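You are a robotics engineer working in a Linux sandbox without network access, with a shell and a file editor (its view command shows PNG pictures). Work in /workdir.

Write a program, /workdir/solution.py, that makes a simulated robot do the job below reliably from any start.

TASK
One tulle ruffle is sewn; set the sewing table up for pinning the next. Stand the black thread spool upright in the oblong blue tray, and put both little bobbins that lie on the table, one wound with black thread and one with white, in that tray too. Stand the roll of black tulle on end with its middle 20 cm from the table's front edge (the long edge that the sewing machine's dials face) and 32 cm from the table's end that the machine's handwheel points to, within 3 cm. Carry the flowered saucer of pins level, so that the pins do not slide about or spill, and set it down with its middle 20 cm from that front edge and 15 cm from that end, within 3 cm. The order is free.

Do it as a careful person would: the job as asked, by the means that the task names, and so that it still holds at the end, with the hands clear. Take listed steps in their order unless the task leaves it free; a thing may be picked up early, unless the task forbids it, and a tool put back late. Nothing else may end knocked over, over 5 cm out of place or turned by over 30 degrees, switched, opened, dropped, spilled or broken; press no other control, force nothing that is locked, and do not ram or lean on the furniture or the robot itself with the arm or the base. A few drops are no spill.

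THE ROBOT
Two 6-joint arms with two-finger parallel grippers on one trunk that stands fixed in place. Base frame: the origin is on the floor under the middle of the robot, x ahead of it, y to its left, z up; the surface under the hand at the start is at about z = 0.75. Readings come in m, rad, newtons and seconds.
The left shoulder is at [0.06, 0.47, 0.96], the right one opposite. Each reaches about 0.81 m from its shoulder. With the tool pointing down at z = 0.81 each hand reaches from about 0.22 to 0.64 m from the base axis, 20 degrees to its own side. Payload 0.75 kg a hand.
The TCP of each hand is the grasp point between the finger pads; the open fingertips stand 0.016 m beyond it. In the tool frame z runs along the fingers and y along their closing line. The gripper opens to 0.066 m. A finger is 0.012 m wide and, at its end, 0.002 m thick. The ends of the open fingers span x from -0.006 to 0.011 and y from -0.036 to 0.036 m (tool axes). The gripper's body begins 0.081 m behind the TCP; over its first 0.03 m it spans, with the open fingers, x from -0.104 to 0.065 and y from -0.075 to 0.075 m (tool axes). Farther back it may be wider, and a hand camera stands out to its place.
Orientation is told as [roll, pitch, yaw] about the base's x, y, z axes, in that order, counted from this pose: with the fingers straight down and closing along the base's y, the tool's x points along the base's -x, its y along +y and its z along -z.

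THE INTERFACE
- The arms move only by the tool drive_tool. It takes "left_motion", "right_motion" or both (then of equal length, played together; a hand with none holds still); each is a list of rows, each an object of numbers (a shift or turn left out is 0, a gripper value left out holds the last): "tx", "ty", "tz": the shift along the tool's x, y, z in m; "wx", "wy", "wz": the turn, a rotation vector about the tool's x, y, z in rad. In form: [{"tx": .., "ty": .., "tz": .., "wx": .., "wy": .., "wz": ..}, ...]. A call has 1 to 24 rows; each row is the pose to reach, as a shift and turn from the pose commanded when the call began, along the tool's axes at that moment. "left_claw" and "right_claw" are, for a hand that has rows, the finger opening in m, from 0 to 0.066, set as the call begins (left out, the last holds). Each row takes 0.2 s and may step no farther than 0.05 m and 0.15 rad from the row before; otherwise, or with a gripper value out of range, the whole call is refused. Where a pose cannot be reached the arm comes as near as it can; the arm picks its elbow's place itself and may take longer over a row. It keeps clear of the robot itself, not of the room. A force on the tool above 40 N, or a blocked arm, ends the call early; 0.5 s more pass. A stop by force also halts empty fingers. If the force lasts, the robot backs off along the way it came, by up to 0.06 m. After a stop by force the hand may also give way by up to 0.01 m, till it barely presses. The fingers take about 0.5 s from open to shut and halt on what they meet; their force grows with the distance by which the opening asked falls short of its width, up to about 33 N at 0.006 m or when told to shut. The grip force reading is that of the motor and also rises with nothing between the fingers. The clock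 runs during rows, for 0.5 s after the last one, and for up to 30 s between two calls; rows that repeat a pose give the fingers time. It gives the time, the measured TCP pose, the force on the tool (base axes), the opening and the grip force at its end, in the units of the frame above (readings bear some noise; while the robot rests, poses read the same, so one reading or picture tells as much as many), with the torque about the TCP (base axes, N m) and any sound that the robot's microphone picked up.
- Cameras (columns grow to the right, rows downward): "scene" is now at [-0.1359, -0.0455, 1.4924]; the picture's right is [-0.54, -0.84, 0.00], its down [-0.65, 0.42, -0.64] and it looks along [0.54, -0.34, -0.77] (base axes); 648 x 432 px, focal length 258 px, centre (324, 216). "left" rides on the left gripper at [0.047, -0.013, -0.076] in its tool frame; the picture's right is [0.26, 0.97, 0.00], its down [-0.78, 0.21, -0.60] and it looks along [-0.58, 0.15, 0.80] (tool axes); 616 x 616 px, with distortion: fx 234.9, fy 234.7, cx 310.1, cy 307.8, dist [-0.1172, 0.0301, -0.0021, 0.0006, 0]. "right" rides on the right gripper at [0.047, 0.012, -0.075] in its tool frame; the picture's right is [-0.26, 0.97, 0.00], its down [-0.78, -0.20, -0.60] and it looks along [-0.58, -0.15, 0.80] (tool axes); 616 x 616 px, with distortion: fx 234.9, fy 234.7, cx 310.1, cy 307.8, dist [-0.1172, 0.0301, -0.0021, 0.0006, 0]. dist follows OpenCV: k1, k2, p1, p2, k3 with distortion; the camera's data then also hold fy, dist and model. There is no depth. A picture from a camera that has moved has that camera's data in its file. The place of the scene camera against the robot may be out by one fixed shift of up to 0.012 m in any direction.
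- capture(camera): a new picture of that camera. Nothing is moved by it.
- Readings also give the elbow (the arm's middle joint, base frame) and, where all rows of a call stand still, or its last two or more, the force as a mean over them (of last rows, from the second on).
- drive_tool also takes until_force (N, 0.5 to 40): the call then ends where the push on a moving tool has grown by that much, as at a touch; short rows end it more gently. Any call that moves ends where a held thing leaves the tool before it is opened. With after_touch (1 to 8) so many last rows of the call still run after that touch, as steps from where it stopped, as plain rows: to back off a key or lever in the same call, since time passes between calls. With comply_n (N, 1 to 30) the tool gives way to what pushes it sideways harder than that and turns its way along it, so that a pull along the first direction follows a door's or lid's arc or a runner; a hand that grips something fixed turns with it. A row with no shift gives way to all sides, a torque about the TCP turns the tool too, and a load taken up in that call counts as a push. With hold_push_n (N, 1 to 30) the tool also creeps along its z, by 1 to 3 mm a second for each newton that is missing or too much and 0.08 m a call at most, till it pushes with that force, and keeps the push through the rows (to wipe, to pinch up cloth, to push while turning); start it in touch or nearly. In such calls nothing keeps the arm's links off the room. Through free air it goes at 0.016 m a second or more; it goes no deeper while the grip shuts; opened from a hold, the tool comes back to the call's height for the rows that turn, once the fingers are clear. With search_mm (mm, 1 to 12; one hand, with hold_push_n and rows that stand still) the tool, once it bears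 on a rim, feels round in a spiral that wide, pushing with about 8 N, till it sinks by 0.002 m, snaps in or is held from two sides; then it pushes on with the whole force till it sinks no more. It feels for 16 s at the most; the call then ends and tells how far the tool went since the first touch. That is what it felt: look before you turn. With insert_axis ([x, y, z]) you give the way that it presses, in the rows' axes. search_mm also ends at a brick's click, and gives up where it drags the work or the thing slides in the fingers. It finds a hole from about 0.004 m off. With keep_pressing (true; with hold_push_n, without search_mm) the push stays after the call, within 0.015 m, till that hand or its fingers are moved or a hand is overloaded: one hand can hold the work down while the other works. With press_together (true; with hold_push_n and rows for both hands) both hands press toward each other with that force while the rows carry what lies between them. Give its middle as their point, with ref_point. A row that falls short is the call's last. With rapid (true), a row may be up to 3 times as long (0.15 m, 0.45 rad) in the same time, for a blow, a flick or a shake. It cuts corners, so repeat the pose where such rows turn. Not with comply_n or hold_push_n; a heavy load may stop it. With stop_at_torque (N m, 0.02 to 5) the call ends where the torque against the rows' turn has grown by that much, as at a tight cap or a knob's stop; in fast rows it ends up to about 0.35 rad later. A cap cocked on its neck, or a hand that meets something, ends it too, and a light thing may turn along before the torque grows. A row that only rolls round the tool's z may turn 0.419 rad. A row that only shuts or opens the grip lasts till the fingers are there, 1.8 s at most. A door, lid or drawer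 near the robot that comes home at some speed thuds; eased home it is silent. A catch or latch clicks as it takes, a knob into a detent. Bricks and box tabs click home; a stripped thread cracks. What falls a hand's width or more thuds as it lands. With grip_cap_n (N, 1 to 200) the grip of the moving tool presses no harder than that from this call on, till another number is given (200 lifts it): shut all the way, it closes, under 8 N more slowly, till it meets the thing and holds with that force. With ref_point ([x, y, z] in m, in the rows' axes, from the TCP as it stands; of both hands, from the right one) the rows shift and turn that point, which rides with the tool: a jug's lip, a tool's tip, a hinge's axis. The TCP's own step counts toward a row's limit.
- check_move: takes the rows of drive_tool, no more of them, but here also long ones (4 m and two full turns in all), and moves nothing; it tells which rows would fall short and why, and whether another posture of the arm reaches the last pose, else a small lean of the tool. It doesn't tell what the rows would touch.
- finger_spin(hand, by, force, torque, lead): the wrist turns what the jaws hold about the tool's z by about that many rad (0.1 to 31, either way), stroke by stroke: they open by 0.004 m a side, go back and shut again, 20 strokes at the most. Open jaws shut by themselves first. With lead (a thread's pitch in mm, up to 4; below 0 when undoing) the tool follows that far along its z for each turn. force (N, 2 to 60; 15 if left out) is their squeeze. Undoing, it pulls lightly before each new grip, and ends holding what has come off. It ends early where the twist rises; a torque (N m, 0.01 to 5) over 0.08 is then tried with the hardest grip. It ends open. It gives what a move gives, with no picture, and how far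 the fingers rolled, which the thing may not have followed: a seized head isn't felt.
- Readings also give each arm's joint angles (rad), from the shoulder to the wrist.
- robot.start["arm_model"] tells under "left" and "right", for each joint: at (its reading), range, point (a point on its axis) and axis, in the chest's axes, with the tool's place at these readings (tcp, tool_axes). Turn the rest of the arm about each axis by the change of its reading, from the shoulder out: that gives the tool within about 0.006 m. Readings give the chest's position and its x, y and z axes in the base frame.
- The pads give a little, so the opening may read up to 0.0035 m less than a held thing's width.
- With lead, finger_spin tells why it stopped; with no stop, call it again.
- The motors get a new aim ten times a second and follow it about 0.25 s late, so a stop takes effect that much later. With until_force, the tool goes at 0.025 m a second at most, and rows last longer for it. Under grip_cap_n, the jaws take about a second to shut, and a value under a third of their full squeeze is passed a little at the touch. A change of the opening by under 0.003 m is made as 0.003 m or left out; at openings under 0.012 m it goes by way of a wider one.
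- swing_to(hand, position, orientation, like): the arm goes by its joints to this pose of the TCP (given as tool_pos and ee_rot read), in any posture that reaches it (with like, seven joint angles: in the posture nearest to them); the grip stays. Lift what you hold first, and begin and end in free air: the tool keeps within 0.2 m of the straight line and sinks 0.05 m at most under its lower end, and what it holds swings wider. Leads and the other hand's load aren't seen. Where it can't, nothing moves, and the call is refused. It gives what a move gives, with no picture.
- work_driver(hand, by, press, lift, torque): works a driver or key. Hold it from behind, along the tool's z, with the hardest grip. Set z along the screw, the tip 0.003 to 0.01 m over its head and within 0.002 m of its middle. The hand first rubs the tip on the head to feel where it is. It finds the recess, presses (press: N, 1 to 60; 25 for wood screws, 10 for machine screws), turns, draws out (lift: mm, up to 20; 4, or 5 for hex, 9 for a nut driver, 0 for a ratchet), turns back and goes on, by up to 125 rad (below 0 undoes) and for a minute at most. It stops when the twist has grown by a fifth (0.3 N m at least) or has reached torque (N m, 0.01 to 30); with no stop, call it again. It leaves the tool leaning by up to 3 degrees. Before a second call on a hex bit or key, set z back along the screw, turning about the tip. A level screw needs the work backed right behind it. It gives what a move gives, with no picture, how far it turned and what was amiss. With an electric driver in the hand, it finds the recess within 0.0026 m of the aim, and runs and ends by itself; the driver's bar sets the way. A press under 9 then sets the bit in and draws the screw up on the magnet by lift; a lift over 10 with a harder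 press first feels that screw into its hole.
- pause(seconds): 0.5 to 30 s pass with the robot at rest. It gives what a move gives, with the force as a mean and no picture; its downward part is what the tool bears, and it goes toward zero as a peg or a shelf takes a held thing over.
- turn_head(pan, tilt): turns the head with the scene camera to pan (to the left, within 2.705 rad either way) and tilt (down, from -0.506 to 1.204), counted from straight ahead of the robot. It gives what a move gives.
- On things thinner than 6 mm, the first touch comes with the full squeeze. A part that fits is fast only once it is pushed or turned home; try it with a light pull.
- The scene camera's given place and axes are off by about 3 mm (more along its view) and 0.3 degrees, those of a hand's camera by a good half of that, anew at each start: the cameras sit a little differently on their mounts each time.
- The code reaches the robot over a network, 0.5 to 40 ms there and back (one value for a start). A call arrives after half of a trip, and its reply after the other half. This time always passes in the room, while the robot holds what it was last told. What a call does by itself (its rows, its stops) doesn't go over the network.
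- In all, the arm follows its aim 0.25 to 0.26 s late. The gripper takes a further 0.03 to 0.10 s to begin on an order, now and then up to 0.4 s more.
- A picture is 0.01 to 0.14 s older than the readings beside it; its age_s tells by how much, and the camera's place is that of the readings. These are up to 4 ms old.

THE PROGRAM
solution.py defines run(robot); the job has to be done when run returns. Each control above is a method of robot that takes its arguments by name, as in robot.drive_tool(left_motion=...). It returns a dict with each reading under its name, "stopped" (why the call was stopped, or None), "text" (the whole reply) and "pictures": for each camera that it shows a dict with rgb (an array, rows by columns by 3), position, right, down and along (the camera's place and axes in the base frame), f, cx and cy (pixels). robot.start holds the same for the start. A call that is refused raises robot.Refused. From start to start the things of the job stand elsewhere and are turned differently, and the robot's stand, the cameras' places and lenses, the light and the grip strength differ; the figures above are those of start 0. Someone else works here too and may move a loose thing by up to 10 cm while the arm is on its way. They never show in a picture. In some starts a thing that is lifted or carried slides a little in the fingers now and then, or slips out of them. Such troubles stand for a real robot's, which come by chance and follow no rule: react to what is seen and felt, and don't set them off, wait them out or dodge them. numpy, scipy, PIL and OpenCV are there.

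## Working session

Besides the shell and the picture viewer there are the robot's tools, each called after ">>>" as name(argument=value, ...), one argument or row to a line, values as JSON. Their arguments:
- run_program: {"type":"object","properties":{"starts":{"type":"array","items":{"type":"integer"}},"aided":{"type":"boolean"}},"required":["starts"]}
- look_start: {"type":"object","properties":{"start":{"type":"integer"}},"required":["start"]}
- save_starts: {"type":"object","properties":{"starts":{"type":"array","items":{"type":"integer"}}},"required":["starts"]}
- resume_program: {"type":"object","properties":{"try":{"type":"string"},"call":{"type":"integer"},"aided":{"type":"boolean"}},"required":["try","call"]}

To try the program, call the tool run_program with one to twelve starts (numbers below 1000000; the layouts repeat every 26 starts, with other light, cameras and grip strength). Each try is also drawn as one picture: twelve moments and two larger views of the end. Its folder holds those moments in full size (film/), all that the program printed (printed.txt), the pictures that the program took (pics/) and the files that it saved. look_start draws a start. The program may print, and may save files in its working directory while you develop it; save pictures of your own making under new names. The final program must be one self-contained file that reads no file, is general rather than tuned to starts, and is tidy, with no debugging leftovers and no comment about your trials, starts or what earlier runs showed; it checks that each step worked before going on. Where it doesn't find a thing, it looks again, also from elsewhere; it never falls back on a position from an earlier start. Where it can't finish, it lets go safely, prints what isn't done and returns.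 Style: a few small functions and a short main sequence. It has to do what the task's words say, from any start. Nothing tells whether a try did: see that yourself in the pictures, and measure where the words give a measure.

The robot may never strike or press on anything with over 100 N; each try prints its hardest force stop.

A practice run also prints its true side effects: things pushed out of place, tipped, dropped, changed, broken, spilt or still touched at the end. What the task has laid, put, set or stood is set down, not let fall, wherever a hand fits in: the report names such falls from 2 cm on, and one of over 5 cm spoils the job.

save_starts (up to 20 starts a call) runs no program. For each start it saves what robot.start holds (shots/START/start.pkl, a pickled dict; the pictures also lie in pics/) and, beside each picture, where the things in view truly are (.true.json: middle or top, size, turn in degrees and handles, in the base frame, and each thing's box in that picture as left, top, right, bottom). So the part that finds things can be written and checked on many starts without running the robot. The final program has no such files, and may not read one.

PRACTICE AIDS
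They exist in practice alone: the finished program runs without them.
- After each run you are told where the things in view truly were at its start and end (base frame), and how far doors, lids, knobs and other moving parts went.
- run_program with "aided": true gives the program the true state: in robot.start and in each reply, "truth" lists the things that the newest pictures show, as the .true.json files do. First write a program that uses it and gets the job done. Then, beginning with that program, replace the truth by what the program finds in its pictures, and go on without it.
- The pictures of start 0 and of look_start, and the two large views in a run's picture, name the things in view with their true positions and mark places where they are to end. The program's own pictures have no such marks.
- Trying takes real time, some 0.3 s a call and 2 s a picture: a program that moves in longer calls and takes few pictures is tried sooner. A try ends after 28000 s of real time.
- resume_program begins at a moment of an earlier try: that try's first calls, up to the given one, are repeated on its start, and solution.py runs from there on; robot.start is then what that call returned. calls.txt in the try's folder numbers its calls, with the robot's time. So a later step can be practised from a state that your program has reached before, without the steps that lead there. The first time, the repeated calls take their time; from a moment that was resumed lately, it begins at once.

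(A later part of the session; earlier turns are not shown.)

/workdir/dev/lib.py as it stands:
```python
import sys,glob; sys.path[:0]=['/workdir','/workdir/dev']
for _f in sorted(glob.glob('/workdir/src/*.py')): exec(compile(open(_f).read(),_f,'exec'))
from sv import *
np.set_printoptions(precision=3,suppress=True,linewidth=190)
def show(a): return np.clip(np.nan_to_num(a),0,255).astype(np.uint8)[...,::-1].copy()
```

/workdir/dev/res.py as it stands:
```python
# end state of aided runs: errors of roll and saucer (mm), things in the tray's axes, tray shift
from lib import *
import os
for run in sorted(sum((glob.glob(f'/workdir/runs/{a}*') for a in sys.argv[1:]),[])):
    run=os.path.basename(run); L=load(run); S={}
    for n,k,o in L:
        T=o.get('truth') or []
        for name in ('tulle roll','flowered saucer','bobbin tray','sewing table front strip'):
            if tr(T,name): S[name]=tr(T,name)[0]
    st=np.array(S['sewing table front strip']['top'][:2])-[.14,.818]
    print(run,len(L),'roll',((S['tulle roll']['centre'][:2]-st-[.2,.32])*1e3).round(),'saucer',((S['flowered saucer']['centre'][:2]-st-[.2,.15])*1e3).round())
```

>>> run_program(
  starts=[208,205,213,214,215,216,217,218,219,220,221,222],
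  aided=true,
)

```text
start 208: the program ran to its end; ended at 343 s after 196 calls; force stops 0; side effects: none; picture: runs/038_start208/film.png
truly, at the start (base frame, m): thread spool middle [0.33, 0.141, 0.777], turned -8.0 degrees; bobbin tray top [0.439, -0.02, 0.752], turned 34.0 degrees; wound bobbin middle [0.418, -0.25, 0.756], turned -112.0 degrees; wound bobbin middle [0.253, -0.046, 0.756], turned -179.0 degrees; tulle roll middle [0.615, -0.394, 0.83], turned -14.0 degrees; sewing table front strip top [0.36, 0.248, 0.75], turned -90.0 degrees; flowered saucer middle [0.759, -0.386, 0.764], turned -89.0 degrees; bobbin tray middle [0.439, -0.02, 0.758], turned 34.0 degrees; thread spool middle [0.41, 0.198, 0.777], turned -90.0 degrees; gathered tulle ruffle middle [0.643, -0.079, 0.78], its own corners [[0.597, -0.167, 0.751], [0.604, 0.008, 0.786], [0.604, 0.018, 0.812], [0.596, -0.14, 0.816]], 44% lying open
truly, at the end (base frame, m): thread spool middle [0.431, -0.03, 0.781], turned -42.0 degrees; bobbin tray top [0.438, -0.019, 0.752], turned 34.0 degrees; wound bobbin middle [0.423, 0.003, 0.76], turned -115.0 degrees; tulle roll middle [0.427, -0.249, 0.83], turned -3.0 degrees; sewing table front strip top [0.36, 0.248, 0.75], turned -90.0 degrees; flowered saucer middle [0.421, -0.425, 0.764], turned -52.0 degrees
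truly, parts that move: speed slider slides from 22 (shut) to 44 (open) mm: 22 at the start, 22 to 22 on the way, 22 at the end; reverse lever slides from 0 (shut) to 12 (open) mm: -0 at the start, -0 to -0 on the way, -0 at the end; stitch pattern dial turns from 0 (shut) to 180 (open) degrees: 0 at the start, 0 to 0 on the way, 0 at the end; accessory drawer slides from 0 (shut) to 48 (open) mm: 0 at the start, 0 to 0 on the way, 0 at the end; stitch length dial turns from 0 (shut) to 180 (open) degrees: 60 at the start, 60 to 60 on the way, 60 at the end; starch spray trigger turns from 0 (shut) to 22 (open) degrees: -0 at the start, -0 to -0 on the way, -0 at the end; handwheel turns from 0 (shut) to 360 (open) degrees: -0 at the start, -0 to -0 on the way, -0 at the end; starch spray trigger turns from 0 (shut) to 22 (open) degrees: -0 at the start, -0 to -0 on the way, -0 at the end

start 205: the program ran to its end; ended at 342 s after 192 calls; force stops 0; side effects: none; picture: runs/038_start205/film.png
truly, at the start (base frame, m): thread spool middle [0.433, 0.193, 0.777], turned 15.0 degrees; bobbin tray top [0.36, 0.036, 0.752], turned 90.0 degrees; wound bobbin middle [0.353, -0.195, 0.756], turned 108.0 degrees; wound bobbin middle [0.375, -0.038, 0.756], turned -171.0 degrees; tulle roll middle [0.526, -0.355, 0.83], turned 116.0 degrees; sewing table front strip top [0.31, 0.298, 0.75], turned -90.0 degrees; flowered saucer middle [0.727, -0.341, 0.764], turned -168.0 degrees; bobbin tray middle [0.36, 0.036, 0.758], turned 90.0 degrees; gathered tulle ruffle middle [0.593, -0.029, 0.78], its own corners [[0.547, -0.117, 0.751], [0.554, 0.058, 0.786], [0.554, 0.068, 0.812], [0.546, -0.09, 0.816]], 44% lying open; thread spool middle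 [0.36, 0.248, 0.777], turned -90.0 degrees
truly, at the end (base frame, m): thread spool middle [0.347, 0.045, 0.781], turned 15.0 degrees; bobbin tray top [0.354, 0.033, 0.752], turned 89.0 degrees; wound bobbin middle [0.371, 0.028, 0.76], turned 156.0 degrees; wound bobbin middle [0.326, 0.024, 0.76], turned -160.0 degrees; tulle roll middle [0.374, -0.199, 0.83], turned 131.0 degrees; sewing table front strip top [0.31, 0.298, 0.75], turned -90.0 degrees; flowered saucer middle [0.367, -0.376, 0.764], turned -135.0 degrees; thread spool middle [0.36, 0.248, 0.777], turned -90.0 degrees
truly, parts that move: accessory drawer slides from 0 (shut) to 48 (open) mm: 0 at the start, 0 to 0 on the way, 0 at the end; start stop button slides from 0 (shut) to 2 (open) mm: -0 at the start, -0 to -0 on the way, -0 at the end; reverse lever slides from 0 (shut) to 12 (open) mm: -0 at the start, -0 to -0 on the way, -0 at the end; bobbin cover slides from 0 (shut) to 34 (open) mm: 0 at the start, 0 to 0 on the way, 0 at the end; starch spray trigger turns from 0 (shut) to 22 (open) degrees: -0 at the start, -0 to -0 on the way, -0 at the end; stitch length dial turns from 0 (shut) to 180 (open) degrees: 60 at the start, 60 to 60 on the way, 60 at the end; stitch pattern dial turns from 0 (shut) to 180 (open) degrees: 0 at the start, 0 to 0 on the way, 0 at the end; handwheel turns from 0 (shut) to 360 (open) degrees: -0 at the start, -0 to -0 on the way, -0 at the end

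start 213: the program ran to its end; ended at 292 s after 171 calls; force stops 0; side effects: none; picture: runs/038_start213/film.png
truly, at the start (base frame, m): thread spool middle [0.435, 0.217, 0.777], turned -161.0 degrees; bobbin tray top [0.322, 0.211, 0.752], turned 7.0 degrees; wound bobbin middle [0.26, 0.057, 0.756], turned -80.0 degrees; wound bobbin middle [0.277, 0.014, 0.756], turned 127.0 degrees; tulle roll middle [0.54, -0.24, 0.83], turned -90.0 degrees; sewing table front strip top [0.31, 0.398, 0.75], turned -90.0 degrees; flowered saucer middle [0.7, -0.288, 0.764], turned -34.0 degrees; bobbin tray middle [0.322, 0.211, 0.758], turned 7.0 degrees; thread spool middle [0.36, 0.348, 0.777], turned -90.0 degrees; gathered tulle ruffle middle [0.593, 0.071, 0.78], its own corners [[0.547, -0.017, 0.751], [0.554, 0.158, 0.786], [0.554, 0.168, 0.812], [0.546, 0.01, 0.816]], 44% lying open
truly, at the end (base frame, m): thread spool middle [0.336, 0.21, 0.781], turned 162.0 degrees; bobbin tray top [0.326, 0.212, 0.752], turned 8.0 degrees; wound bobbin middle [0.322, 0.239, 0.76], turned -150.0 degrees; wound bobbin middle [0.329, 0.182, 0.76], turned 64.0 degrees; tulle roll middle [0.374, -0.097, 0.83], turned -64.0 degrees; sewing table front strip top [0.31, 0.398, 0.75], turned -90.0 degrees; flowered saucer middle [0.378, -0.265, 0.764], turned -5.0 degrees; thread spool middle [0.36, 0.348, 0.777], turned -90.0 degrees; sewing pin middle [0.363, -0.276, 0.757], turned -77.0 degrees; sewing pin middle [0.371, -0.276, 0.757], turned -83.0 degrees; sewing pin middle [0.383, -0.28, 0.757], turned -47.0 degrees; sewing pin middle [0.384, -0.276, 0.757], turned -47.0 degrees; sewing pin middle [0.367, -0.27, 0.757], turned 99.0 degrees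; sewing pin middle [0.391, -0.275, 0.757], turned 128.0 degrees; sewing pin middle [0.356, -0.259, 0.757], turned 48.0 degrees; sewing pin middle [0.377, -0.264, 0.757], turned 132.0 degrees
truly, parts that move: accessory drawer slides from 0 (shut) to 48 (open) mm: 0 at the start, 0 to 0 on the way, 0 at the end; reverse lever slides from 0 (shut) to 12 (open) mm: -0 at the start, -0 to -0 on the way, -0 at the end; start stop button slides from 0 (shut) to 2 (open) mm: -0 at the start, -0 to -0 on the way, -0 at the end; speed slider slides from 22 (shut) to 44 (open) mm: 22 at the start, 22 to 22 on the way, 22 at the end; stitch length dial turns from 0 (shut) to 180 (open) degrees: 60 at the start, 60 to 60 on the way, 60 at the end; starch spray trigger turns from 0 (shut) to 22 (open) degrees: -0 at the start, -0 to -0 on the way, -0 at the end; power switch turns from -14 (shut) to 14 (open) degrees: 14 at the start, 14 to 14 on the way, 14 at the end; stitch pattern dial turns from 0 (shut) to 180 (open) degrees: 0 at the start, 0 to 0 on the way, 0 at the end

start 214: the program ran to its end; ended at 333 s after 191 calls; force stops 0; side effects: none; picture: runs/038_start214/film.png
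truly, at the start (base frame, m): thread spool middle [0.478, 0.181, 0.777], turned -2.0 degrees; bobbin tray top [0.432, -0.001, 0.752], turned -21.0 degrees; wound bobbin middle [0.414, -0.216, 0.756], turned -104.0 degrees; wound bobbin middle [0.247, -0.093, 0.756], turned -46.0 degrees; tulle roll middle [0.571, -0.396, 0.83], turned -102.0 degrees; sewing table front strip top [0.36, 0.248, 0.75], turned -90.0 degrees; flowered saucer middle [0.748, -0.348, 0.764], turned -104.0 degrees; bobbin tray middle [0.432, -0.001, 0.758], turned -21.0 degrees; thread spool middle [0.41, 0.198, 0.777], turned -90.0 degrees; gathered tulle ruffle middle [0.643, -0.079, 0.78], its own corners [[0.597, -0.167, 0.751], [0.604, 0.008, 0.786], [0.604, 0.018, 0.812], [0.596, -0.14, 0.816]], 44% lying open
truly, at the end (base frame, m): thread spool middle [0.427, 0.007, 0.781], turned -43.0 degrees; bobbin tray top [0.432, -0.001, 0.752], turned -21.0 degrees; wound bobbin middle [0.444, 0.03, 0.76], turned -76.0 degrees; wound bobbin middle [0.424, -0.027, 0.76], turned -93.0 degrees; tulle roll middle [0.415, -0.25, 0.83], turned -78.0 degrees; sewing table front strip top [0.36, 0.248, 0.75], turned -90.0 degrees; flowered saucer middle [0.414, -0.42, 0.764], turned -73.0 degrees
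truly, parts that move: accessory drawer slides from 0 (shut) to 48 (open) mm: 0 at the start, 0 to 0 on the way, 0 at the end; start stop button slides from 0 (shut) to 2 (open) mm: -0 at the start, -0 to -0 on the way, -0 at the end; stitch length dial turns from 0 (shut) to 180 (open) degrees: 60 at the start, 60 to 60 on the way, 60 at the end; stitch pattern dial turns from 0 (shut) to 180 (open) degrees: 0 at the start, 0 to 0 on the way, 0 at the end; bobbin winder slides from 0 (shut) to 8 (open) mm: 0 at the start, 0 to 0 on the way, 0 at the end; handwheel turns from 0 (shut) to 360 (open) degrees: -0 at the start, -0 to -0 on the way, -0 at the end; starch spray trigger turns from 0 (shut) to 22 (open) degrees: -0 at the start, -0 to -0 on the way, -0 at the end; power switch turns from -14 (shut) to 14 (open) degrees: 14 at the start, 14 to 14 on the way, 14 at the end

start 215: the program ran to its end; ended at 365 s after 210 calls; force stops 0; side effects: none; picture: runs/038_start215/film.png
truly, at the start (base frame, m): thread spool middle [0.404, 0.234, 0.777], turned 5.0 degrees; bobbin tray top [0.37, 0.068, 0.752], turned -90.0 degrees; wound bobbin middle [0.406, 0.129, 0.756], turned -26.0 degrees; wound bobbin middle [0.227, -0.028, 0.756], turned -133.0 degrees; tulle roll middle [0.531, -0.308, 0.83], turned -94.0 degrees; sewing table front strip top [0.31, 0.348, 0.75], turned -90.0 degrees; flowered saucer middle [0.709, -0.284, 0.764], turned -106.0 degrees; bobbin tray middle [0.37, 0.068, 0.758], turned -90.0 degrees; gathered tulle ruffle middle [0.593, 0.02, 0.78], its own corners [[0.547, -0.068, 0.751], [0.554, 0.108, 0.786], [0.554, 0.118, 0.812], [0.546, -0.04, 0.816]], 44% lying open; thread spool middle [0.36,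 0.298, 0.777], turned -90.0 degrees
truly, at the end (base frame, m): thread spool middle [0.37, 0.081, 0.781], turned 5.0 degrees; bobbin tray top [0.369, 0.072, 0.752], turned -90.0 degrees; wound bobbin middle [0.338, 0.071, 0.76], turned 66.0 degrees; wound bobbin middle [0.398, 0.07, 0.76], turned -124.0 degrees; tulle roll middle [0.368, -0.155, 0.83], turned -82.0 degrees; sewing table front strip top [0.31, 0.348, 0.75], turned -90.0 degrees; flowered saucer middle [0.371, -0.318, 0.764], turned -77.0 degrees; sewing pin middle [0.358, -0.308, 0.757], turned -150.0 degrees; thread spool middle [0.36, 0.298, 0.777], turned -90.0 degrees; sewing pin middle [0.364, -0.309, 0.757], turned 26.0 degrees; sewing pin middle [0.372, -0.296, 0.757], turned -23.0 degrees; sewing pin middle [0.383, -0.296, 0.757], turned 149.0 degrees; sewing machine plug middle [0.5, -0.465, 0.668], turned 0.0 degrees
truly, parts that move: accessory drawer slides from 0 (shut) to 48 (open) mm: 0 at the start, 0 to 0 on the way, 0 at the end; reverse lever slides from 0 (shut) to 12 (open) mm: -0 at the start, -0 to -0 on the way, -0 at the end; speed slider slides from 22 (shut) to 44 (open) mm: 22 at the start, 22 to 22 on the way, 22 at the end; start stop button slides from 0 (shut) to 2 (open) mm: -0 at the start, -0 to -0 on the way, -0 at the end; stitch pattern dial turns from 0 (shut) to 180 (open) degrees: 0 at the start, 0 to 0 on the way, 0 at the end; bobbin cover slides from 0 (shut) to 34 (open) mm: 0 at the start, 0 to 0 on the way, 0 at the end; starch spray trigger turns from 0 (shut) to 22 (open) degrees: -0 at the start, -0 to -0 on the way, -0 at the end; stitch length dial turns from 0 (shut) to 180 (open) degrees: 60 at the start, 60 to 60 on the way, 60 at the end
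#52 Setback: the bobbin is not where it was

start 216: the program ran to its end; ended at 330 s after 190 calls; force stops 0; side effects: none; picture: runs/038_start216/film.png
truly, at the start (base frame, m): thread spool middle [0.325, 0.146, 0.777], turned -12.0 degrees; bobbin tray top [0.371, 0.033, 0.752], turned -4.0 degrees; wound bobbin middle [0.444, -0.085, 0.756], turned -156.0 degrees; wound bobbin middle [0.262, 0.094, 0.756], turned -177.0 degrees; tulle roll middle [0.535, -0.3, 0.83], turned 131.0 degrees; sewing table front strip top [0.31, 0.348, 0.75], turned -90.0 degrees; flowered saucer middle [0.716, -0.271, 0.764], turned -68.0 degrees; bobbin tray middle [0.371, 0.033, 0.758], turned -4.0 degrees; gathered tulle ruffle middle [0.593, 0.02, 0.78], its own corners [[0.547, -0.068, 0.751], [0.554, 0.108, 0.786], [0.554, 0.118, 0.812], [0.546, -0.04, 0.816]], 44% lying open; thread spool middle [0.36, 0.298, 0.777], turned -90.0 degrees
truly, at the end (base frame, m): thread spool middle [0.387, 0.029, 0.781], turned -50.0 degrees; bobbin tray top [0.374, 0.028, 0.752], turned -4.0 degrees; wound bobbin middle [0.371, 0.001, 0.76], turned -122.0 degrees; wound bobbin middle [0.374, 0.056, 0.76], turned 105.0 degrees; tulle roll middle [0.372, -0.153, 0.83], turned 146.0 degrees; sewing table front strip top [0.31, 0.348, 0.75], turned -90.0 degrees; flowered saucer middle [0.378, -0.32, 0.764], turned -40.0 degrees; thread spool middle [0.36, 0.298, 0.777], turned -90.0 degrees; sewing pin middle [0.386, -0.319, 0.757], turned -76.0 degrees; sewing pin middle [0.374, -0.295, 0.757], turned -174.0 degrees; sewing machine plug middle [0.5, -0.465, 0.668], turned 0.0 degrees
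truly, parts that move: stitch pattern dial turns from 0 (shut) to 180 (open) degrees: 0 at the start, 0 to 0 on the way, 0 at the end; stitch length dial turns from 0 (shut) to 180 (open) degrees: 60 at the start, 60 to 60 on the way, 60 at the end; power switch turns from -14 (shut) to 14 (open) degrees: 14 at the start, 14 to 14 on the way, 14 at the end; speed slider slides from 22 (shut) to 44 (open) mm: 22 at the start, 22 to 22 on the way, 22 at the end; accessory drawer slides from 0 (shut) to 48 (open) mm: 0 at the start, 0 to 0 on the way, 0 at the end; starch spray trigger turns from 0 (shut) to 22 (open) degrees: -0 at the start, -0 to -0 on the way, -0 at the end; handwheel turns from 0 (shut) to 360 (open) degrees: -0 at the start, -0 to -0 on the way, -0 at the end; starch spray trigger turns from 0 (shut) to 22 (open) degrees: -0 at the start, -0 to -0 on the way, -0 at the end

start 217: the program ran to its end; ended at 355 s after 192 calls; force stops 0; side effects: none; picture: runs/038_start217/film.png
truly, at the start (base frame, m): thread spool middle [0.352, 0.184, 0.777], turned -130.0 degrees; bobbin tray top [0.256, 0.07, 0.752], turned -5.0 degrees; wound bobbin middle [0.326, 0.001, 0.756], turned 84.0 degrees; wound bobbin middle [0.226, -0.08, 0.756], turned -151.0 degrees; tulle roll middle [0.482, -0.276, 0.83], turned -134.0 degrees; sewing table front strip top [0.26, 0.348, 0.75], turned -90.0 degrees; flowered saucer middle [0.664, -0.264, 0.764], turned -85.0 degrees; bobbin tray middle [0.256, 0.07, 0.758], turned -5.0 degrees; thread spool middle [0.31, 0.298, 0.777], turned -90.0 degrees; gathered tulle ruffle middle [0.543, 0.021, 0.78], its own corners [[0.497, -0.067, 0.751], [0.504, 0.108, 0.786], [0.504, 0.118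, 0.812], [0.496, -0.04, 0.816]], 44% lying open
truly, at the end (base frame, m): thread spool middle [0.254, 0.067, 0.781], turned -117.0 degrees; bobbin tray top [0.259, 0.069, 0.752], turned -5.0 degrees; wound bobbin middle [0.262, 0.098, 0.76], turned 6.0 degrees; wound bobbin middle [0.254, 0.038, 0.76], turned -111.0 degrees; tulle roll middle [0.317, -0.15, 0.83], turned -124.0 degrees; sewing table front strip top [0.26, 0.348, 0.75], turned -90.0 degrees; flowered saucer middle [0.323, -0.321, 0.764], turned -38.0 degrees; sewing pin middle [0.321, -0.336, 0.757], turned -80.0 degrees; sewing pin middle [0.323, -0.333, 0.757], turned -80.0 degrees; sewing pin middle [0.33, -0.337, 0.757], turned 94.0 degrees; sewing pin middle [0.306, -0.323, 0.757], turned -111.0 degrees; sewing pin middle [0.337, -0.325, 0.757], turned -68.0 degrees; sewing pin middle [0.312, -0.32, 0.757], turned 64.0 degrees; sewing pin middle [0.332, -0.321, 0.757], turned -75.0 degrees; sewing pin middle [0.347, -0.326, 0.757], turned 89.0 degrees; thread spool middle [0.31, 0.298, 0.777], turned -90.0 degrees
truly, parts that move: accessory drawer slides from 0 (shut) to 48 (open) mm: 0 at the start, 0 to 0 on the way, 0 at the end; bobbin cover slides from 0 (shut) to 34 (open) mm: 0 at the start, 0 to 0 on the way, 0 at the end; stitch length dial turns from 0 (shut) to 180 (open) degrees: 60 at the start, 60 to 60 on the way, 60 at the end; stitch pattern dial turns from 0 (shut) to 180 (open) degrees: 0 at the start, 0 to 0 on the way, 0 at the end; handwheel turns from 0 (shut) to 360 (open) degrees: -0 at the start, -0 to -0 on the way, -0 at the end; starch spray trigger turns from 0 (shut) to 22 (open) degrees: -0 at the start, -0 to -0 on the way, -0 at the end; power switch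 turns from -14 (shut) to 14 (open) degrees: 14 at the start, 14 to 14 on the way, 14 at the end
#30 Setback: the bobbin is not where it was

start 218: the program ran to its end; ended at 329 s after 176 calls; force stops 0; side effects: none; picture: runs/038_start218/film.png
truly, at the start (base frame, m): thread spool middle [0.345, 0.177, 0.777], turned 57.0 degrees; bobbin tray top [0.254, 0.097, 0.752], turned 155.0 degrees; wound bobbin middle [0.259, -0.069, 0.756], turned -140.0 degrees; wound bobbin middle [0.385, -0.115, 0.756], turned -100.0 degrees; tulle roll middle [0.544, -0.27, 0.83], turned -107.0 degrees; sewing table front strip top [0.31, 0.348, 0.75], turned -90.0 degrees; flowered saucer middle [0.713, -0.314, 0.764], turned 43.0 degrees; bobbin tray middle [0.254, 0.097, 0.758], turned 155.0 degrees; gathered tulle ruffle middle [0.593, 0.02, 0.78], its own corners [[0.547, -0.068, 0.751], [0.554, 0.108, 0.786], [0.554, 0.118, 0.812], [0.546, -0.04, 0.816]], 44% lying open; thread spool middle [0.36, 0.298, 0.777], turned -90.0 degrees
truly, at the end (base frame, m): thread spool middle [0.245, 0.099, 0.781], turned 75.0 degrees; bobbin tray top [0.254, 0.096, 0.752], turned 155.0 degrees; wound bobbin middle [0.265, 0.12, 0.76], turned -126.0 degrees; wound bobbin middle [0.248, 0.068, 0.76], turned -51.0 degrees; tulle roll middle [0.372, -0.143, 0.83], turned -80.0 degrees; sewing table front strip top [0.31, 0.348, 0.75], turned -90.0 degrees; flowered saucer middle [0.371, -0.319, 0.764], turned 71.0 degrees; thread spool middle [0.36, 0.298, 0.777], turned -90.0 degrees; sewing machine plug middle [0.5, -0.465, 0.668], turned 0.0 degrees
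truly, parts that move: stitch pattern dial turns from 0 (shut) to 180 (open) degrees: 0 at the start, 0 to 0 on the way, 0 at the end; stitch length dial turns from 0 (shut) to 180 (open) degrees: 60 at the start, 60 to 60 on the way, 60 at the end; starch spray trigger turns from 0 (shut) to 22 (open) degrees: -0 at the start, -0 to -0 on the way, -0 at the end; handwheel turns from 0 (shut) to 360 (open) degrees: -0 at the start, -0 to -0 on the way, -0 at the end; starch spray trigger turns from 0 (shut) to 22 (open) degrees: -0 at the start, -0 to -0 on the way, -0 at the end; starch spray trigger turns from 0 (shut) to 22 (open) degrees: -0 at the start, -0 to -0 on the way, -0 at the end; power switch turns from -14 (shut) to 14 (open) degrees: 14 at the start, 14 to 14 on the way, 14 at the end

start 219: the program ran to its end; ended at 368 s after 212 calls; force stops 0; side effects: none; picture: runs/038_start219/film.png
truly, at the start (base frame, m): thread spool middle [0.299, 0.188, 0.777], turned -94.0 degrees; bobbin tray top [0.384, 0.165, 0.752], turned -95.0 degrees; wound bobbin middle [0.337, -0.061, 0.756], turned 90.0 degrees; wound bobbin middle [0.252, 0.099, 0.756], turned -132.0 degrees; tulle roll middle [0.526, -0.225, 0.83], turned 91.0 degrees; sewing table front strip top [0.31, 0.398, 0.75], turned -90.0 degrees; flowered saucer middle [0.714, -0.304, 0.764], turned 67.0 degrees; bobbin tray middle [0.384, 0.165, 0.758], turned -95.0 degrees; thread spool middle [0.36, 0.348, 0.777], turned -90.0 degrees; gathered tulle ruffle middle [0.593, 0.07, 0.78], its own corners [[0.547, -0.018, 0.751], [0.554, 0.158, 0.786], [0.554, 0.168, 0.812], [0.546, 0.01, 0.816]], 44% lying open
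truly, at the end (base frame, m): thread spool middle [0.384, 0.157, 0.781], turned -85.0 degrees; bobbin tray top [0.384, 0.165, 0.752], turned -95.0 degrees; wound bobbin middle [0.418, 0.161, 0.76], turned 118.0 degrees; wound bobbin middle [0.355, 0.168, 0.76], turned -121.0 degrees; tulle roll middle [0.364, -0.099, 0.83], turned 115.0 degrees; sewing table front strip top [0.31, 0.398, 0.75], turned -90.0 degrees; flowered saucer middle [0.361, -0.272, 0.764], turned 95.0 degrees; thread spool middle [0.36, 0.348, 0.777], turned -90.0 degrees; sewing pin middle [0.348, -0.29, 0.757], turned -46.0 degrees; sewing pin middle [0.358, -0.293, 0.757], turned 144.0 degrees; sewing pin middle [0.369, -0.282, 0.757], turned -165.0 degrees; sewing pin middle [0.374, -0.285, 0.757], turned 18.0 degrees; sewing pin middle [0.363, -0.272, 0.757], turned -132.0 degrees; sewing pin middle [0.373, -0.277, 0.757], turned 13.0 degrees; sewing pin middle [0.35, -0.264, 0.757], turned -126.0 degrees
truly, parts that move: reverse lever slides from 0 (shut) to 12 (open) mm: -0 at the start, -0 to -0 on the way, -0 at the end; accessory drawer slides from 0 (shut) to 48 (open) mm: 0 at the start, 0 to 0 on the way, 0 at the end; speed slider slides from 22 (shut) to 44 (open) mm: 22 at the start, 22 to 22 on the way, 22 at the end; start stop button slides from 0 (shut) to 2 (open) mm: -0 at the start, -0 to -0 on the way, -0 at the end; bobbin cover slides from 0 (shut) to 34 (open) mm: 0 at the start, 0 to 0 on the way, 0 at the end; stitch pattern dial turns from 0 (shut) to 180 (open) degrees: 0 at the start, 0 to 0 on the way, 0 at the end; stitch length dial turns from 0 (shut) to 180 (open) degrees: 60 at the start, 60 to 60 on the way, 60 at the end; starch spray trigger turns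 from 0 (shut) to 22 (open) degrees: -0 at the start, -0 to -0 on the way, -0 at the end
#24 Setback: the bobbin is not where it was

start 220: the program ran to its end; ended at 382 s after 221 calls; force stops 0; side effects: none; picture: runs/038_start220/film.png
truly, at the start (base frame, m): thread spool middle [0.423, 0.261, 0.777], turned 139.0 degrees; bobbin tray top [0.267, 0.086, 0.752], turned -12.0 degrees; wound bobbin middle [0.433, -0.044, 0.756], turned -72.0 degrees; wound bobbin middle [0.373, 0.006, 0.756], turned 143.0 degrees; tulle roll middle [0.529, -0.253, 0.83], turned -47.0 degrees; sewing table front strip top [0.31, 0.348, 0.75], turned -90.0 degrees; flowered saucer middle [0.717, -0.309, 0.764], turned -50.0 degrees; bobbin tray middle [0.267, 0.086, 0.758], turned -12.0 degrees; thread spool middle [0.36, 0.298, 0.777], turned -90.0 degrees; gathered tulle ruffle middle [0.593, 0.02, 0.78], its own corners [[0.547, -0.068, 0.751], [0.554, 0.108, 0.786], [0.554, 0.118, 0.812], [0.546, -0.04, 0.816]], 44% lying open; stitch length dial middle [0.823, -0.081, 0.971], turned to 60.0 degrees (shut 0.0, open 180.0)
truly, at the end (base frame, m): thread spool middle [0.251, 0.082, 0.781], turned 116.0 degrees; bobbin tray top [0.261, 0.088, 0.752], turned -11.0 degrees; wound bobbin middle [0.258, 0.057, 0.76], turned -25.0 degrees; wound bobbin middle [0.267, 0.113, 0.76], turned 62.0 degrees; tulle roll middle [0.364, -0.15, 0.83], turned -23.0 degrees; sewing table front strip top [0.31, 0.348, 0.75], turned -90.0 degrees; flowered saucer middle [0.373, -0.321, 0.764], turned -6.0 degrees; thread spool middle [0.36, 0.298, 0.777], turned -90.0 degrees; sewing pin middle [0.366, -0.306, 0.757], turned 131.0 degrees; sewing pin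 middle [0.353, -0.294, 0.758], turned -129.0 degrees; sewing pin middle [0.374, -0.297, 0.757], turned 148.0 degrees; sewing machine plug middle [0.5, -0.465, 0.668], turned 0.0 degrees
truly, parts that move: stitch length dial turns from 0 (shut) to 180 (open) degrees: 60 at the start, 60 to 60 on the way, 60 at the end; stitch pattern dial turns from 0 (shut) to 180 (open) degrees: 0 at the start, 0 to 0 on the way, 0 at the end; speed slider slides from 22 (shut) to 44 (open) mm: 22 at the start, 22 to 22 on the way, 22 at the end; accessory drawer slides from 0 (shut) to 48 (open) mm: 0 at the start, 0 to 0 on the way, 0 at the end; start stop button slides from 0 (shut) to 2 (open) mm: -0 at the start, -0 to -0 on the way, -0 at the end; reverse lever slides from 0 (shut) to 12 (open) mm: -0 at the start, -0 to -0 on the way, -0 at the end; starch spray trigger turns from 0 (shut) to 22 (open) degrees: -0 at the start, -0 to -0 on the way, -0 at the end; handwheel turns from 0 (shut) to 360 (open) degrees: -0 at the start, -0 to -0 on the way, -0 at the end

start 221: the program ran to its end; ended at 391 s after 228 calls; force stops 0; side effects: none; picture: runs/038_start221/film.png
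truly, at the start (base frame, m): thread spool middle [0.359, 0.196, 0.777], turned -61.0 degrees; bobbin tray top [0.359, 0.075, 0.752], turned 14.0 degrees; wound bobbin middle [0.379, -0.091, 0.756], turned 79.0 degrees; wound bobbin middle [0.243, 0.04, 0.756], turned 129.0 degrees; tulle roll middle [0.531, -0.212, 0.83], turned -15.0 degrees; sewing table front strip top [0.31, 0.398, 0.75], turned -90.0 degrees; flowered saucer middle [0.71, -0.277, 0.764], turned -135.0 degrees; bobbin tray middle [0.359, 0.075, 0.758], turned 14.0 degrees; gathered tulle ruffle middle [0.593, 0.07, 0.78], its own corners [[0.547, -0.018, 0.751], [0.554, 0.158, 0.786], [0.554, 0.168, 0.812], [0.546, 0.01, 0.816]], 44% lying open; thread spool middle [0.36, 0.348, 0.777], turned -90.0 degrees
truly, at the end (base frame, m): thread spool middle [0.356, 0.076, 0.781], turned -86.0 degrees; bobbin tray top [0.361, 0.079, 0.752], turned 15.0 degrees; wound bobbin middle [0.373, 0.056, 0.76], turned 40.0 degrees; wound bobbin middle [0.354, 0.107, 0.76], turned 30.0 degrees; tulle roll middle [0.373, -0.105, 0.83], turned 7.0 degrees; sewing table front strip top [0.31, 0.398, 0.75], turned -90.0 degrees; flowered saucer middle [0.377, -0.274, 0.764], turned -107.0 degrees; thread spool middle [0.36, 0.348, 0.777], turned -90.0 degrees; sewing pin middle [0.366, -0.287, 0.757], turned 23.0 degrees; sewing pin middle [0.369, -0.269, 0.757], turned 175.0 degrees; sewing pin middle [0.375, -0.267, 0.757], turned -5.0 degrees; sewing pin middle [0.37, -0.262, 0.757], turned -179.0 degrees; sewing pin middle [0.398, -0.264, 0.757], turned 120.0 degrees; sewing machine plug middle [0.5, -0.415, 0.668], turned 0.0 degrees
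truly, parts that move: stitch pattern dial turns from 0 (shut) to 180 (open) degrees: 0 at the start, 0 to 0 on the way, 0 at the end; speed slider slides from 22 (shut) to 44 (open) mm: 22 at the start, 22 to 22 on the way, 22 at the end; stitch length dial turns from 0 (shut) to 180 (open) degrees: 60 at the start, 60 to 60 on the way, 60 at the end; starch spray trigger turns from 0 (shut) to 22 (open) degrees: -0 at the start, -0 to -0 on the way, -0 at the end; handwheel turns from 0 (shut) to 360 (open) degrees: -0 at the start, -0 to -0 on the way, -0 at the end; starch spray trigger turns from 0 (shut) to 22 (open) degrees: -0 at the start, -0 to -0 on the way, -0 at the end; starch spray trigger turns from 0 (shut) to 22 (open) degrees: -0 at the start, -0 to -0 on the way, -0 at the end; power switch turns from -14 (shut) to 14 (open) degrees: 14 at the start, 14 to 14 on the way, 14 at the end
#88 Setback: the bobbin is not where it was

start 222: the program ran to its end; ended at 368 s after 201 calls; force stops 0; side effects: none; picture: runs/038_start222/film.png
truly, at the start (base frame, m): thread spool middle [0.302, 0.221, 0.777], turned -179.0 degrees; bobbin tray top [0.273, 0.05, 0.752], turned 19.0 degrees; wound bobbin middle [0.394, -0.052, 0.756], turned 63.0 degrees; wound bobbin middle [0.441, -0.007, 0.756], turned -107.0 degrees; tulle roll middle [0.534, -0.247, 0.83], turned -93.0 degrees; sewing table front strip top [0.31, 0.348, 0.75], turned -90.0 degrees; flowered saucer middle [0.706, -0.329, 0.764], turned 54.0 degrees; bobbin tray middle [0.273, 0.05, 0.758], turned 19.0 degrees; thread spool middle [0.36, 0.298, 0.777], turned -90.0 degrees; gathered tulle ruffle middle [0.593, 0.021, 0.78], its own corners [[0.547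, -0.067, 0.751], [0.554, 0.108, 0.786], [0.554, 0.118, 0.812], [0.546, -0.04, 0.816]], 44% lying open; starch spray trigger middle [0.902, -0.361, 0.94], turned to -0.0 degrees (shut 0.0, open 22.0)
truly, at the end (base frame, m): thread spool middle [0.265, 0.04, 0.781], turned 156.0 degrees; bobbin tray top [0.274, 0.052, 0.752], turned 19.0 degrees; wound bobbin middle [0.268, 0.069, 0.76], turned 126.0 degrees; wound bobbin middle [0.285, 0.027, 0.76], turned -56.0 degrees; tulle roll middle [0.372, -0.153, 0.83], turned -73.0 degrees; sewing table front strip top [0.31, 0.348, 0.75], turned -90.0 degrees; flowered saucer middle [0.367, -0.318, 0.764], turned 84.0 degrees; sewing pin middle [0.349, -0.333, 0.757], turned -50.0 degrees; thread spool middle [0.36, 0.298, 0.777], turned -90.0 degrees; sewing pin middle [0.358, -0.294, 0.757], turned -149.0 degrees; sewing machine plug middle [0.5, -0.465, 0.668], turned 0.0 degrees
truly, parts that move: starch spray trigger turns from 0 (shut) to 22 (open) degrees: -0 at the start, -0 to -0 on the way, -0 at the end; stitch pattern dial turns from 0 (shut) to 180 (open) degrees: 0 at the start, 0 to 0 on the way, 0 at the end; stitch length dial turns from 0 (shut) to 180 (open) degrees: 60 at the start, 60 to 60 on the way, 60 at the end; speed slider slides from 22 (shut) to 44 (open) mm: 22 at the start, 22 to 22 on the way, 22 at the end; reverse lever slides from 0 (shut) to 12 (open) mm: -0 at the start, -0 to -0 on the way, -0 at the end; accessory drawer slides from 0 (shut) to 48 (open) mm: 0 at the start, 0 to 0 on the way, 0 at the end; power switch turns from -14 (shut) to 14 (open) degrees: 14 at the start, 14 to 14 on the way, 14 at the end; handwheel turns from 0 (shut) to 360 (open) degrees: -0 at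 the start, -0 to -0 on the way, -0 at the end
```

```bash
cd /workdir; python3 dev/t46.py 038; python3 dev/t48.py carry 038; python3 dev/t48.py land 038; (cd dev; python3 res.py 038); grep -n "in b" runs/038_start208/trace.txt | tail -14 | cut -c1-200
```

```text
038_start205 last med 0.8 max 1.4 @ 192 from [] rel [178] ['Fz14 drop2.4']
038_start208 last med 0.4 max 1.0 @ 187 from [] rel [180] ['Fz5 drop0.1']
038_start213 last med 1.8 max 2.5 @ 171 from [148] rel [159] ['Fz9 drop0.7']
038_start214 last med 1.9 max 3.5 @ 172 from [146] rel [165] ['Fz7 drop0.1']
038_start215 last med 0.5 max 1.0 @ 210 from [] rel [196] ['Fz9 drop0.8']
038_start216 last med 0.5 max 1.0 @ 190 from [] rel [176] ['Fz9 drop0.5']
038_start217 last med 1.1 max 1.6 @ 192 from [] rel [178] ['Fz8 drop0.1']
038_start218 last med 0.7 max 1.3 @ 176 from [] rel [162] ['Fz9 drop0.4']
038_start219 last med 2.7 max 4.7 @ 212 from [175] rel [200] ['Fz9 drop0.3']
038_start220 last med 12.1 max 14.3 @ 221 from [158] rel [169, 209] ['Fz8 drop-0.1', 'Fz11 drop0.9']
038_start221 last med 0.8 max 2.2 @ 228 from [207] rel [214] ['Fz10 drop-0.2']
038_start222 last med 1.7 max 2.3 @ 201 from [] rel [181] ['Fz10 drop0.5']
038_start205 h20 T1 c6,53 p1 | h23 T0 c6,52 p0 | h20 T1 c6,53 p0 | h22 T2 c6,54 p1 | h26 T3 c8,60 p1
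038_start208 h17 T1 c5,49 p0 | h24 T1 c6,49 p1 | h19 T1 c6,51 p0 | h23 T2 c6,51 p1 | h26 T2 c7,54 p1
038_start213 h19 T2 c1,50 p1 | h23 T1 c1,48 p2 | h19 T0 c1,51 p1 | h22 T1 c1,52 p1 | h22 T2 c1,53 p1
038_start214 h18 T1 c6,55 p2 | h22 T0 c6,55 p1 | h24 T1 c6,56 p2 | h25 T1 c6,56 p2 | h25 T1 c6,59 p2
038_start215 h17 T1 c5,54 p0 | h22 T1 c5,53 p1 | h18 T1 c5,54 p1 | h18 T2 c6,56 p0 | h16 T4 c5,56 p1
038_start216 h15 T1 c4,52 p1 | h23 T1 c4,53 p1 | h21 T0 c5,53 p1 | h22 T0 c5,55 p0 | h23 T1 c6,57 p1
038_start217 h14 T1 c6,49 p1 | h22 T1 c5,49 p1 | h20 T0 c6,51 p1 | h22 T1 c7,54 p1 | h22 T2 c7,55 p1
038_start218 h15 T3 c3,51 p1 | h17 T0 c3,52 p1 | h23 T1 c3,52 p1 | h22 T1 c3,53 p1 | h18 T1 c3,54 p1
038_start219 h12 T5 c2,49 p3 | h19 T1 c2,49 p3 | h22 T1 c3,52 p3 | h24 T1 c3,51 p3 | h25 T1 c5,52 p3
038_start220 h14 T4 c1,50 p1 | h20 T0 c1,49 p0 | h17 T2 c-1,55 p13 | h16 T1 c-1,56 p13 | h12 T0 c0,57 p13
038_start220 h18 T1 c6,50 p13 | h21 T1 c6,52 p14 | h23 T2 c6,52 p14
038_start221 h14 T2 c3,52 p1 | h23 T0 c3,54 p2 | h25 T0 c3,54 p2 | h25 T1 c4,56 p2 | h22 T1 c4,58 p1
038_start222 h18 T0 c5,49 p1 | h20 T1 c5,47 p1 | h19 T1 c6,49 p2 | h21 T0 c6,49 p1 | h20 T1 c7,55 p2
038_start205 -1.8 F4 h6 T2 b0.2 | -4.6 F4 h2 T2 b0.1 | -1.0 F6 h1 T2 b0.5 | -1.0 F5 h1 T1 b0.8 | -2.1 F14 hnan Tnan bnan
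038_start208 -0.1 F2 h10 T3 b0.4 | -1.7 F6 h8 T3 b0.5 | -4.4 F6 h4 T3 b-0.1 | -2.2 F5 h2 T3 b0.3 | -2.1 F5 h1 T1 b1.6
038_start213 -2.2 F6 h9 T6 b0.2 | -2.2 F6 h7 T6 b0.1 | -2.6 F6 h4 T6 b0.2 | -1.1 F6 h3 T6 b0.2 | -2.9 F9 h2 T4 b1.7
038_start214 -2.2 F5 h7 T5 b0.1 | -3.7 F4 h3 T5 b-0.2 | -1.9 F5 h3 T4 b1.0 | -1.6 F7 h2 T3 b1.5 | -2.3 F7 h1 T2 b2.8
038_start215 -2.6 F-14 h9 T8 b-0.1 | -3.0 F6 h6 T8 b0.1 | -1.7 F5 h4 T7 b0.7 | -3.3 F9 h3 T5 b2.2
038_start216 -2.3 F6 h8 T5 b-0.3 | -2.7 F6 h6 T5 b-0.1 | -2.8 F7 h3 T5 b-0.4 | -1.9 F9 h2 T4 b1.0 | -2.9 F9 h1 T2 b2.9
038_start217 -0.4 F6 h12 T6 b0.5 | -4.2 F4 h8 T6 b-0.1 | -2.6 F5 h5 T6 b0.0 | -2.1 F8 h4 T6 b0.3 | -1.6 F8 h3 T5 b1.6
038_start218 -1.0 F7 h10 T5 b-0.2 | -4.0 F4 h6 T5 b-0.5 | -2.9 F7 h3 T5 b-0.6 | -1.1 F8 h3 T5 b0.3 | -2.6 F9 h2 T3 b2.1
038_start219 -2.6 F4 h8 T5 b0.8 | -3.0 F6 h5 T5 b0.3 | -1.5 F7 h4 T4 b0.5 | -1.8 F7 h3 T4 b0.6 | -2.7 F9 h2 T3 b2.0
038_start220 -0.5 F-12 h2 T4 b-1.1 | -2.0 F8 h2 T3 b1.0 | -3.9 F8 h0 T1 b2.6
038_start220 -2.7 F5 h9 T4 b0.0 | -5.0 F7 h4 T3 b0.0 | -1.1 F7 h3 T3 b0.4 | -1.7 F8 h2 T3 b1.0 | -1.9 F11 h1 T2 b2.0
038_start221 -1.8 F3 h10 T5 b-0.3 | -3.7 F4 h6 T5 b-0.2 | -1.7 F6 h5 T5 b-0.1 | -2.2 F4 h3 T5 b0.4 | -2.8 F10 h2 T3 b2.1
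038_start222 -3.5 F8 h8 T5 b0.1 | -3.1 F6 h5 T5 b0.0 | -2.4 F4 h3 T4 b0.2 | -1.1 F8 h2 T4 b0.5 | -3.1 F10 h1 T2 b2.3
038_start205 193 roll [4. 1.] saucer [-3. -6.]
038_start208 197 roll [7. 1.] saucer [ 1. -5.]
038_start213 172 roll [4. 3.] saucer [8. 5.]
038_start214 192 roll [-5. -0.] saucer [-6. -0.]
038_start215 211 roll [-2. -5.] saucer [1. 2.]
038_start216 191 roll [ 2. -3.] saucer [ 8. -0.]
038_start217 193 roll [-3. -0.] saucer [ 3. -1.]
038_start218 177 roll [2. 7.] saucer [1. 1.]
038_start219 213 roll [-6.  1.] saucer [-9. -2.]
038_start220 222 roll [-6. -0.] saucer [ 3. -1.]
038_start221 229 roll [ 3. -5.] saucer [ 7. -4.]
038_start222 202 roll [ 2. -3.] saucer [-3.  2.]
19:#43 look r tcp[430 -27 882] tray [437 -17 750]e[-2  3  0] |  | in b[ -2 -29  18]
28:#61 look l tcp[424   5 801] tray [439 -23 750]e[ 0 -3  0] |  | in b[  1 -26  17]
32:#73 look l tcp[408 -17 882] tray [435 -19 750]e[-3  0  0] |  | in b[  0 -30  15] b[-2 25 16]
42:#88 look l tcp[432 -33 824] tray [439 -20 750]e[ 1 -1  0] |  | in b[-2 27 16]
46:#100 look l tcp[406 -11 881] tray [436 -18 750]e[-2  1  0] |  | in b[-2 25 16] s[-13  -6  59]
47:#102 look l tcp[409  10 878] tray [434 -18 750]e[-4  1  0] |  | in b[ 0 25 16] s[-12  -6  58]
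48:#104 look l tcp[435 -29 881] tray [439 -19 750]e[1 0 0] |  | in b[-1 26 18] s[-12  -5  60]
49:#106 look l tcp[426 -16 881] tray [436 -17 750]e[-2  2  0] |  | in b[ 0 25 16] s[-12  -6  59]
50:#111 look r tcp[426 -26 881] tray [437 -15 750]e[-1  4  0] |  | in b[  0 -30  11] b[-2 26 18] s[-14  -6  58]
101:#191 look r tcp[428 -26 878] tray [435 -16 750]e[-3  3  0] |  | in b[  3 -30  10] b[-1 25 16] s[-12  -7  57]
```

```bash
cd /workdir; python3 dev/t47.py 038_start220 146 170 | cut -c1-250; cat dev/t47.py; cat dev/wrap.py
```

```text
== 038_start220
   146 cap (array([ 717, -309,  764]), 'T', 0) pins 0.6  [ 719 -304 778]e[2 5 0] n[ 1.1 -3. ] 0.84
147 4 {} [ 650.5 -383.1  798.3] F [-16.1, 2.6, 6.7] w 0.0224 g 0.1
   148 cap (array([ 717, -309,  764]), 'T', 0) pins 0.6  [ 719 -304 778]e[2 5 0] n[ 1.1 -2.9] 0.82
149 11 {} [ 676.2 -354.9  776.1] F [-19.1, 0.1, 6.6] w 0.0224 g 0.0
   150 cap (array([ 717, -309,  764]), 'T', 0) pins 0.6  [ 720 -305 777]e[ 3 4 -1] n[ 1.3 -2.9] 0.81
151 4 {'grip_cap_n': 10, 'right_claw': 0.0} [ 677.3 -353.9  776.9] F [-11.8, -0.2, 6.6] w 0.0023 g 10.6
152 2 {'grip_cap_n': 200, 'right_claw': 0.0} [ 677.4 -353.8  777.1] F [-11.1, 0.5, 6.3] w 0.0018 g 33.2
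153 10 {} [ 672.  -355.3  789.5] F [17.9, 1.8, -13.0] w 0.0018 g 33.3
   154 cap (array([ 714, -311,  778]), 'T', 4) pins 0.6  [ 715 -311 793]e[1 0 1]T4 n[ 4.3 -5.5] 0.72 w0.0018 c[ 1 37 50] roll -3.1 pitch 32.5 z788 
155 9 {} [ 676.6 -349.1  795.6] F [17.9, -1.1, -12.7] w 0.0018 g 33.0
   156 cap (array([ 719, -305,  784]), 'T', 0) pins 0.4  [ 719 -306 801]e[ 0 -1 3] n[ 1.6 -2.8] 0.69 w0.0018 c[ 1 37 49] roll -3.1 pitch 32.2 z794 
157 17 {} [ 569.7 -359.3  797.2] F [14.8, 0.1, -11.7] w 0.0018 g 33.1
   158 cap (array([ 606, -305,  781]), 'T', 2) pins 13.3  [ 609 -306 800]e[ 3 -1 5]T2 n[-0.4 -2.4] 0.71 w0.0018 c[-1 37 55] roll -1.8 pitch 32.5 z795 
159 18 {} [ 454.8 -372.9  796.9] F [10.6, -0.6, -13.2] w 0.0018 g 33.1
   160 cap (array([ 479, -311,  780]), 'T', 1) pins 13.1  [ 484 -312 799]e[ 5 -1 5]T1 n[ 0.8 -2.7] 0.76 w0.0018 c[-1 37 56] roll -1.7 pitch 32.4 z795 
161 17 {} [ 350.4 -383.3  797.5] F [8.6, -2.3, -15.2] w 0.0018 g 32.7
   162 cap (array([ 361, -312,  776]), 'T', 0) pins 13.3  [ 369 -318 798]e[ 8 -6 8] n[ 2.4 -2.3] 0.76 w0.0018 c[ 0 36 57] roll -2.5 pitch 31.8 z796 
163 10 {} [ 348.6 -381.9  797. ] F [7.9, -4.1, -11.9] w 0.0018 g 33.2
   164 cap (array([ 360, -307,  766]), 'T', 4) pins 13.6  [ 367 -318 792]e[ 7 -11 12]T4 n[4.5 2.5] 0.69 w0.0018 c[-1 34 57] roll -3.4 pitch 30.7 z795 
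165 4 {} [ 350.  -382.5  795. ] F [-8.5, 2.5, 8.3] w 0.0018 g 32.7
   166 cap (array([ 362, -307,  766]), 'T', 3) pins 13.6  [ 368 -318 791]e[ 6 -11 11]T3 n[4.4 1. ] 0.72 w0.0018 c[-1 36 56] roll -3.5 pitch 32.8 z793 
167 4 {} [ 351.6 -384.8  791.1] F [-8.8, 2.8, 7.6] w 0.0018 g 32.9
   168 cap (array([ 363, -309,  764]), 'T', 1) pins 14.6  [ 370 -321 790]e[ 7 -12 12]T1 n[ 4. -0.8] 0.70 w0.0018 c[-1 38 54] roll -3.6 pitch 34.4 z789 
169 2 {'right_claw': 0.0065} [ 352.7 -385.3  791.2] F [-4.1, 1.9, 6.9] w 0.0057 g 0.0
170 2 {'right_claw': 0.0105} [ 352.9 -385.2  791.5] F [-5.0, 1.0, 8.1] w 0.0107 g 0.1
import pickle,sys,numpy as np
sys.path[:0]=['/workdir/dev']
from t46 import shifts
np.set_printoptions(linewidth=200,suppress=True,precision=1)
run,a,b=sys.argv[1],int(sys.argv[2]),int(sys.argv[3])
L=pickle.load(open('/workdir/runs/%s/log.pkl'%run,'rb'))
tr={}
for l in open('/workdir/runs/%s/trace.txt'%run):
    if 'watch_saucer' in l or 'follow_saucer' in l:
        i=int(l.split()[0].split('-')[1]); tr[i]=tr.get(i,'')+' '+' '.join(l.split()[2:]).split('true')[0]
print('==',run)
for i in range(a,b+1):
    n,k,o=L[i]
    if n=='capture':
        T=o.get('truth',[]); s=[t for t in T if t['name']=='flowered saucer' and 'centre' in t]; sh=shifts(T)
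        print('  ',i,'cap',s and (np.round(np.array(s[0]['centre'])*1e3).astype(int),'T',s[0]['tilt']),'pins',None if sh is None else round(np.median(sh),1),tr.get(i,'')[:120])
    elif n=='drive_tool':
        print(i,len(k['right_motion']),{a:b for a,b in k.items() if 'motion' not in a},np.array(o['right_tool_pos'])*1e3,'F',o['right_wrist_force'],'w',o['right_gripper_width'],'g',o['right_finger_force'])


# ================= DEV ONLY
import pickle, time, traceback
LOG=[]; _F=[]; _print=print
def _out(*a): _F.append(' '.join(map(str,a)))
def print(*a): _out('#%d'%(len(LOG)-1),*a); _print(_F[-1][:150])
np.set_printoptions(precision=4,suppress=True,linewidth=200)
class Rec:
    def __init__(s,robot):
        s.r=robot; s.start=robot.start; s.Refused=robot.Refused; LOG.append(('start',{},robot.start))
        if 'arm_model' not in s.start: s.start['arm_model']=pickle.load(open('/workdir/shots/0/start.pkl','rb'))['arm_model']
    def __getattr__(s,n):
        f=getattr(s.r,n)
        def g(**k):
            o=f(**k); LOG.append((n,k,o)); return o
        return g
def truth(name=None):
    for n,k,o in LOG[::-1]:
        if o.get('truth'): return [t for t in o['truth'] if (name is None or t['name']==name) and ('centre' in t or 'strip' in t['name'])]
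    return []
_run=run
def run(robot):
    try: _run(Rec(robot))
    except Exception: _out(traceback.format_exc()); _print(traceback.format_exc()[-600:])
    finally:
        for n,k,o in LOG:
            for p in o.get('pictures',{}).values(): p['png']=cv2.imencode('.png',p['rgb'])[1]; p['rgb']=None
        open('trace.txt','w').write('\n'.join(_F)+'\n')
        pickle.dump(LOG,open('log.pkl','wb'))
```

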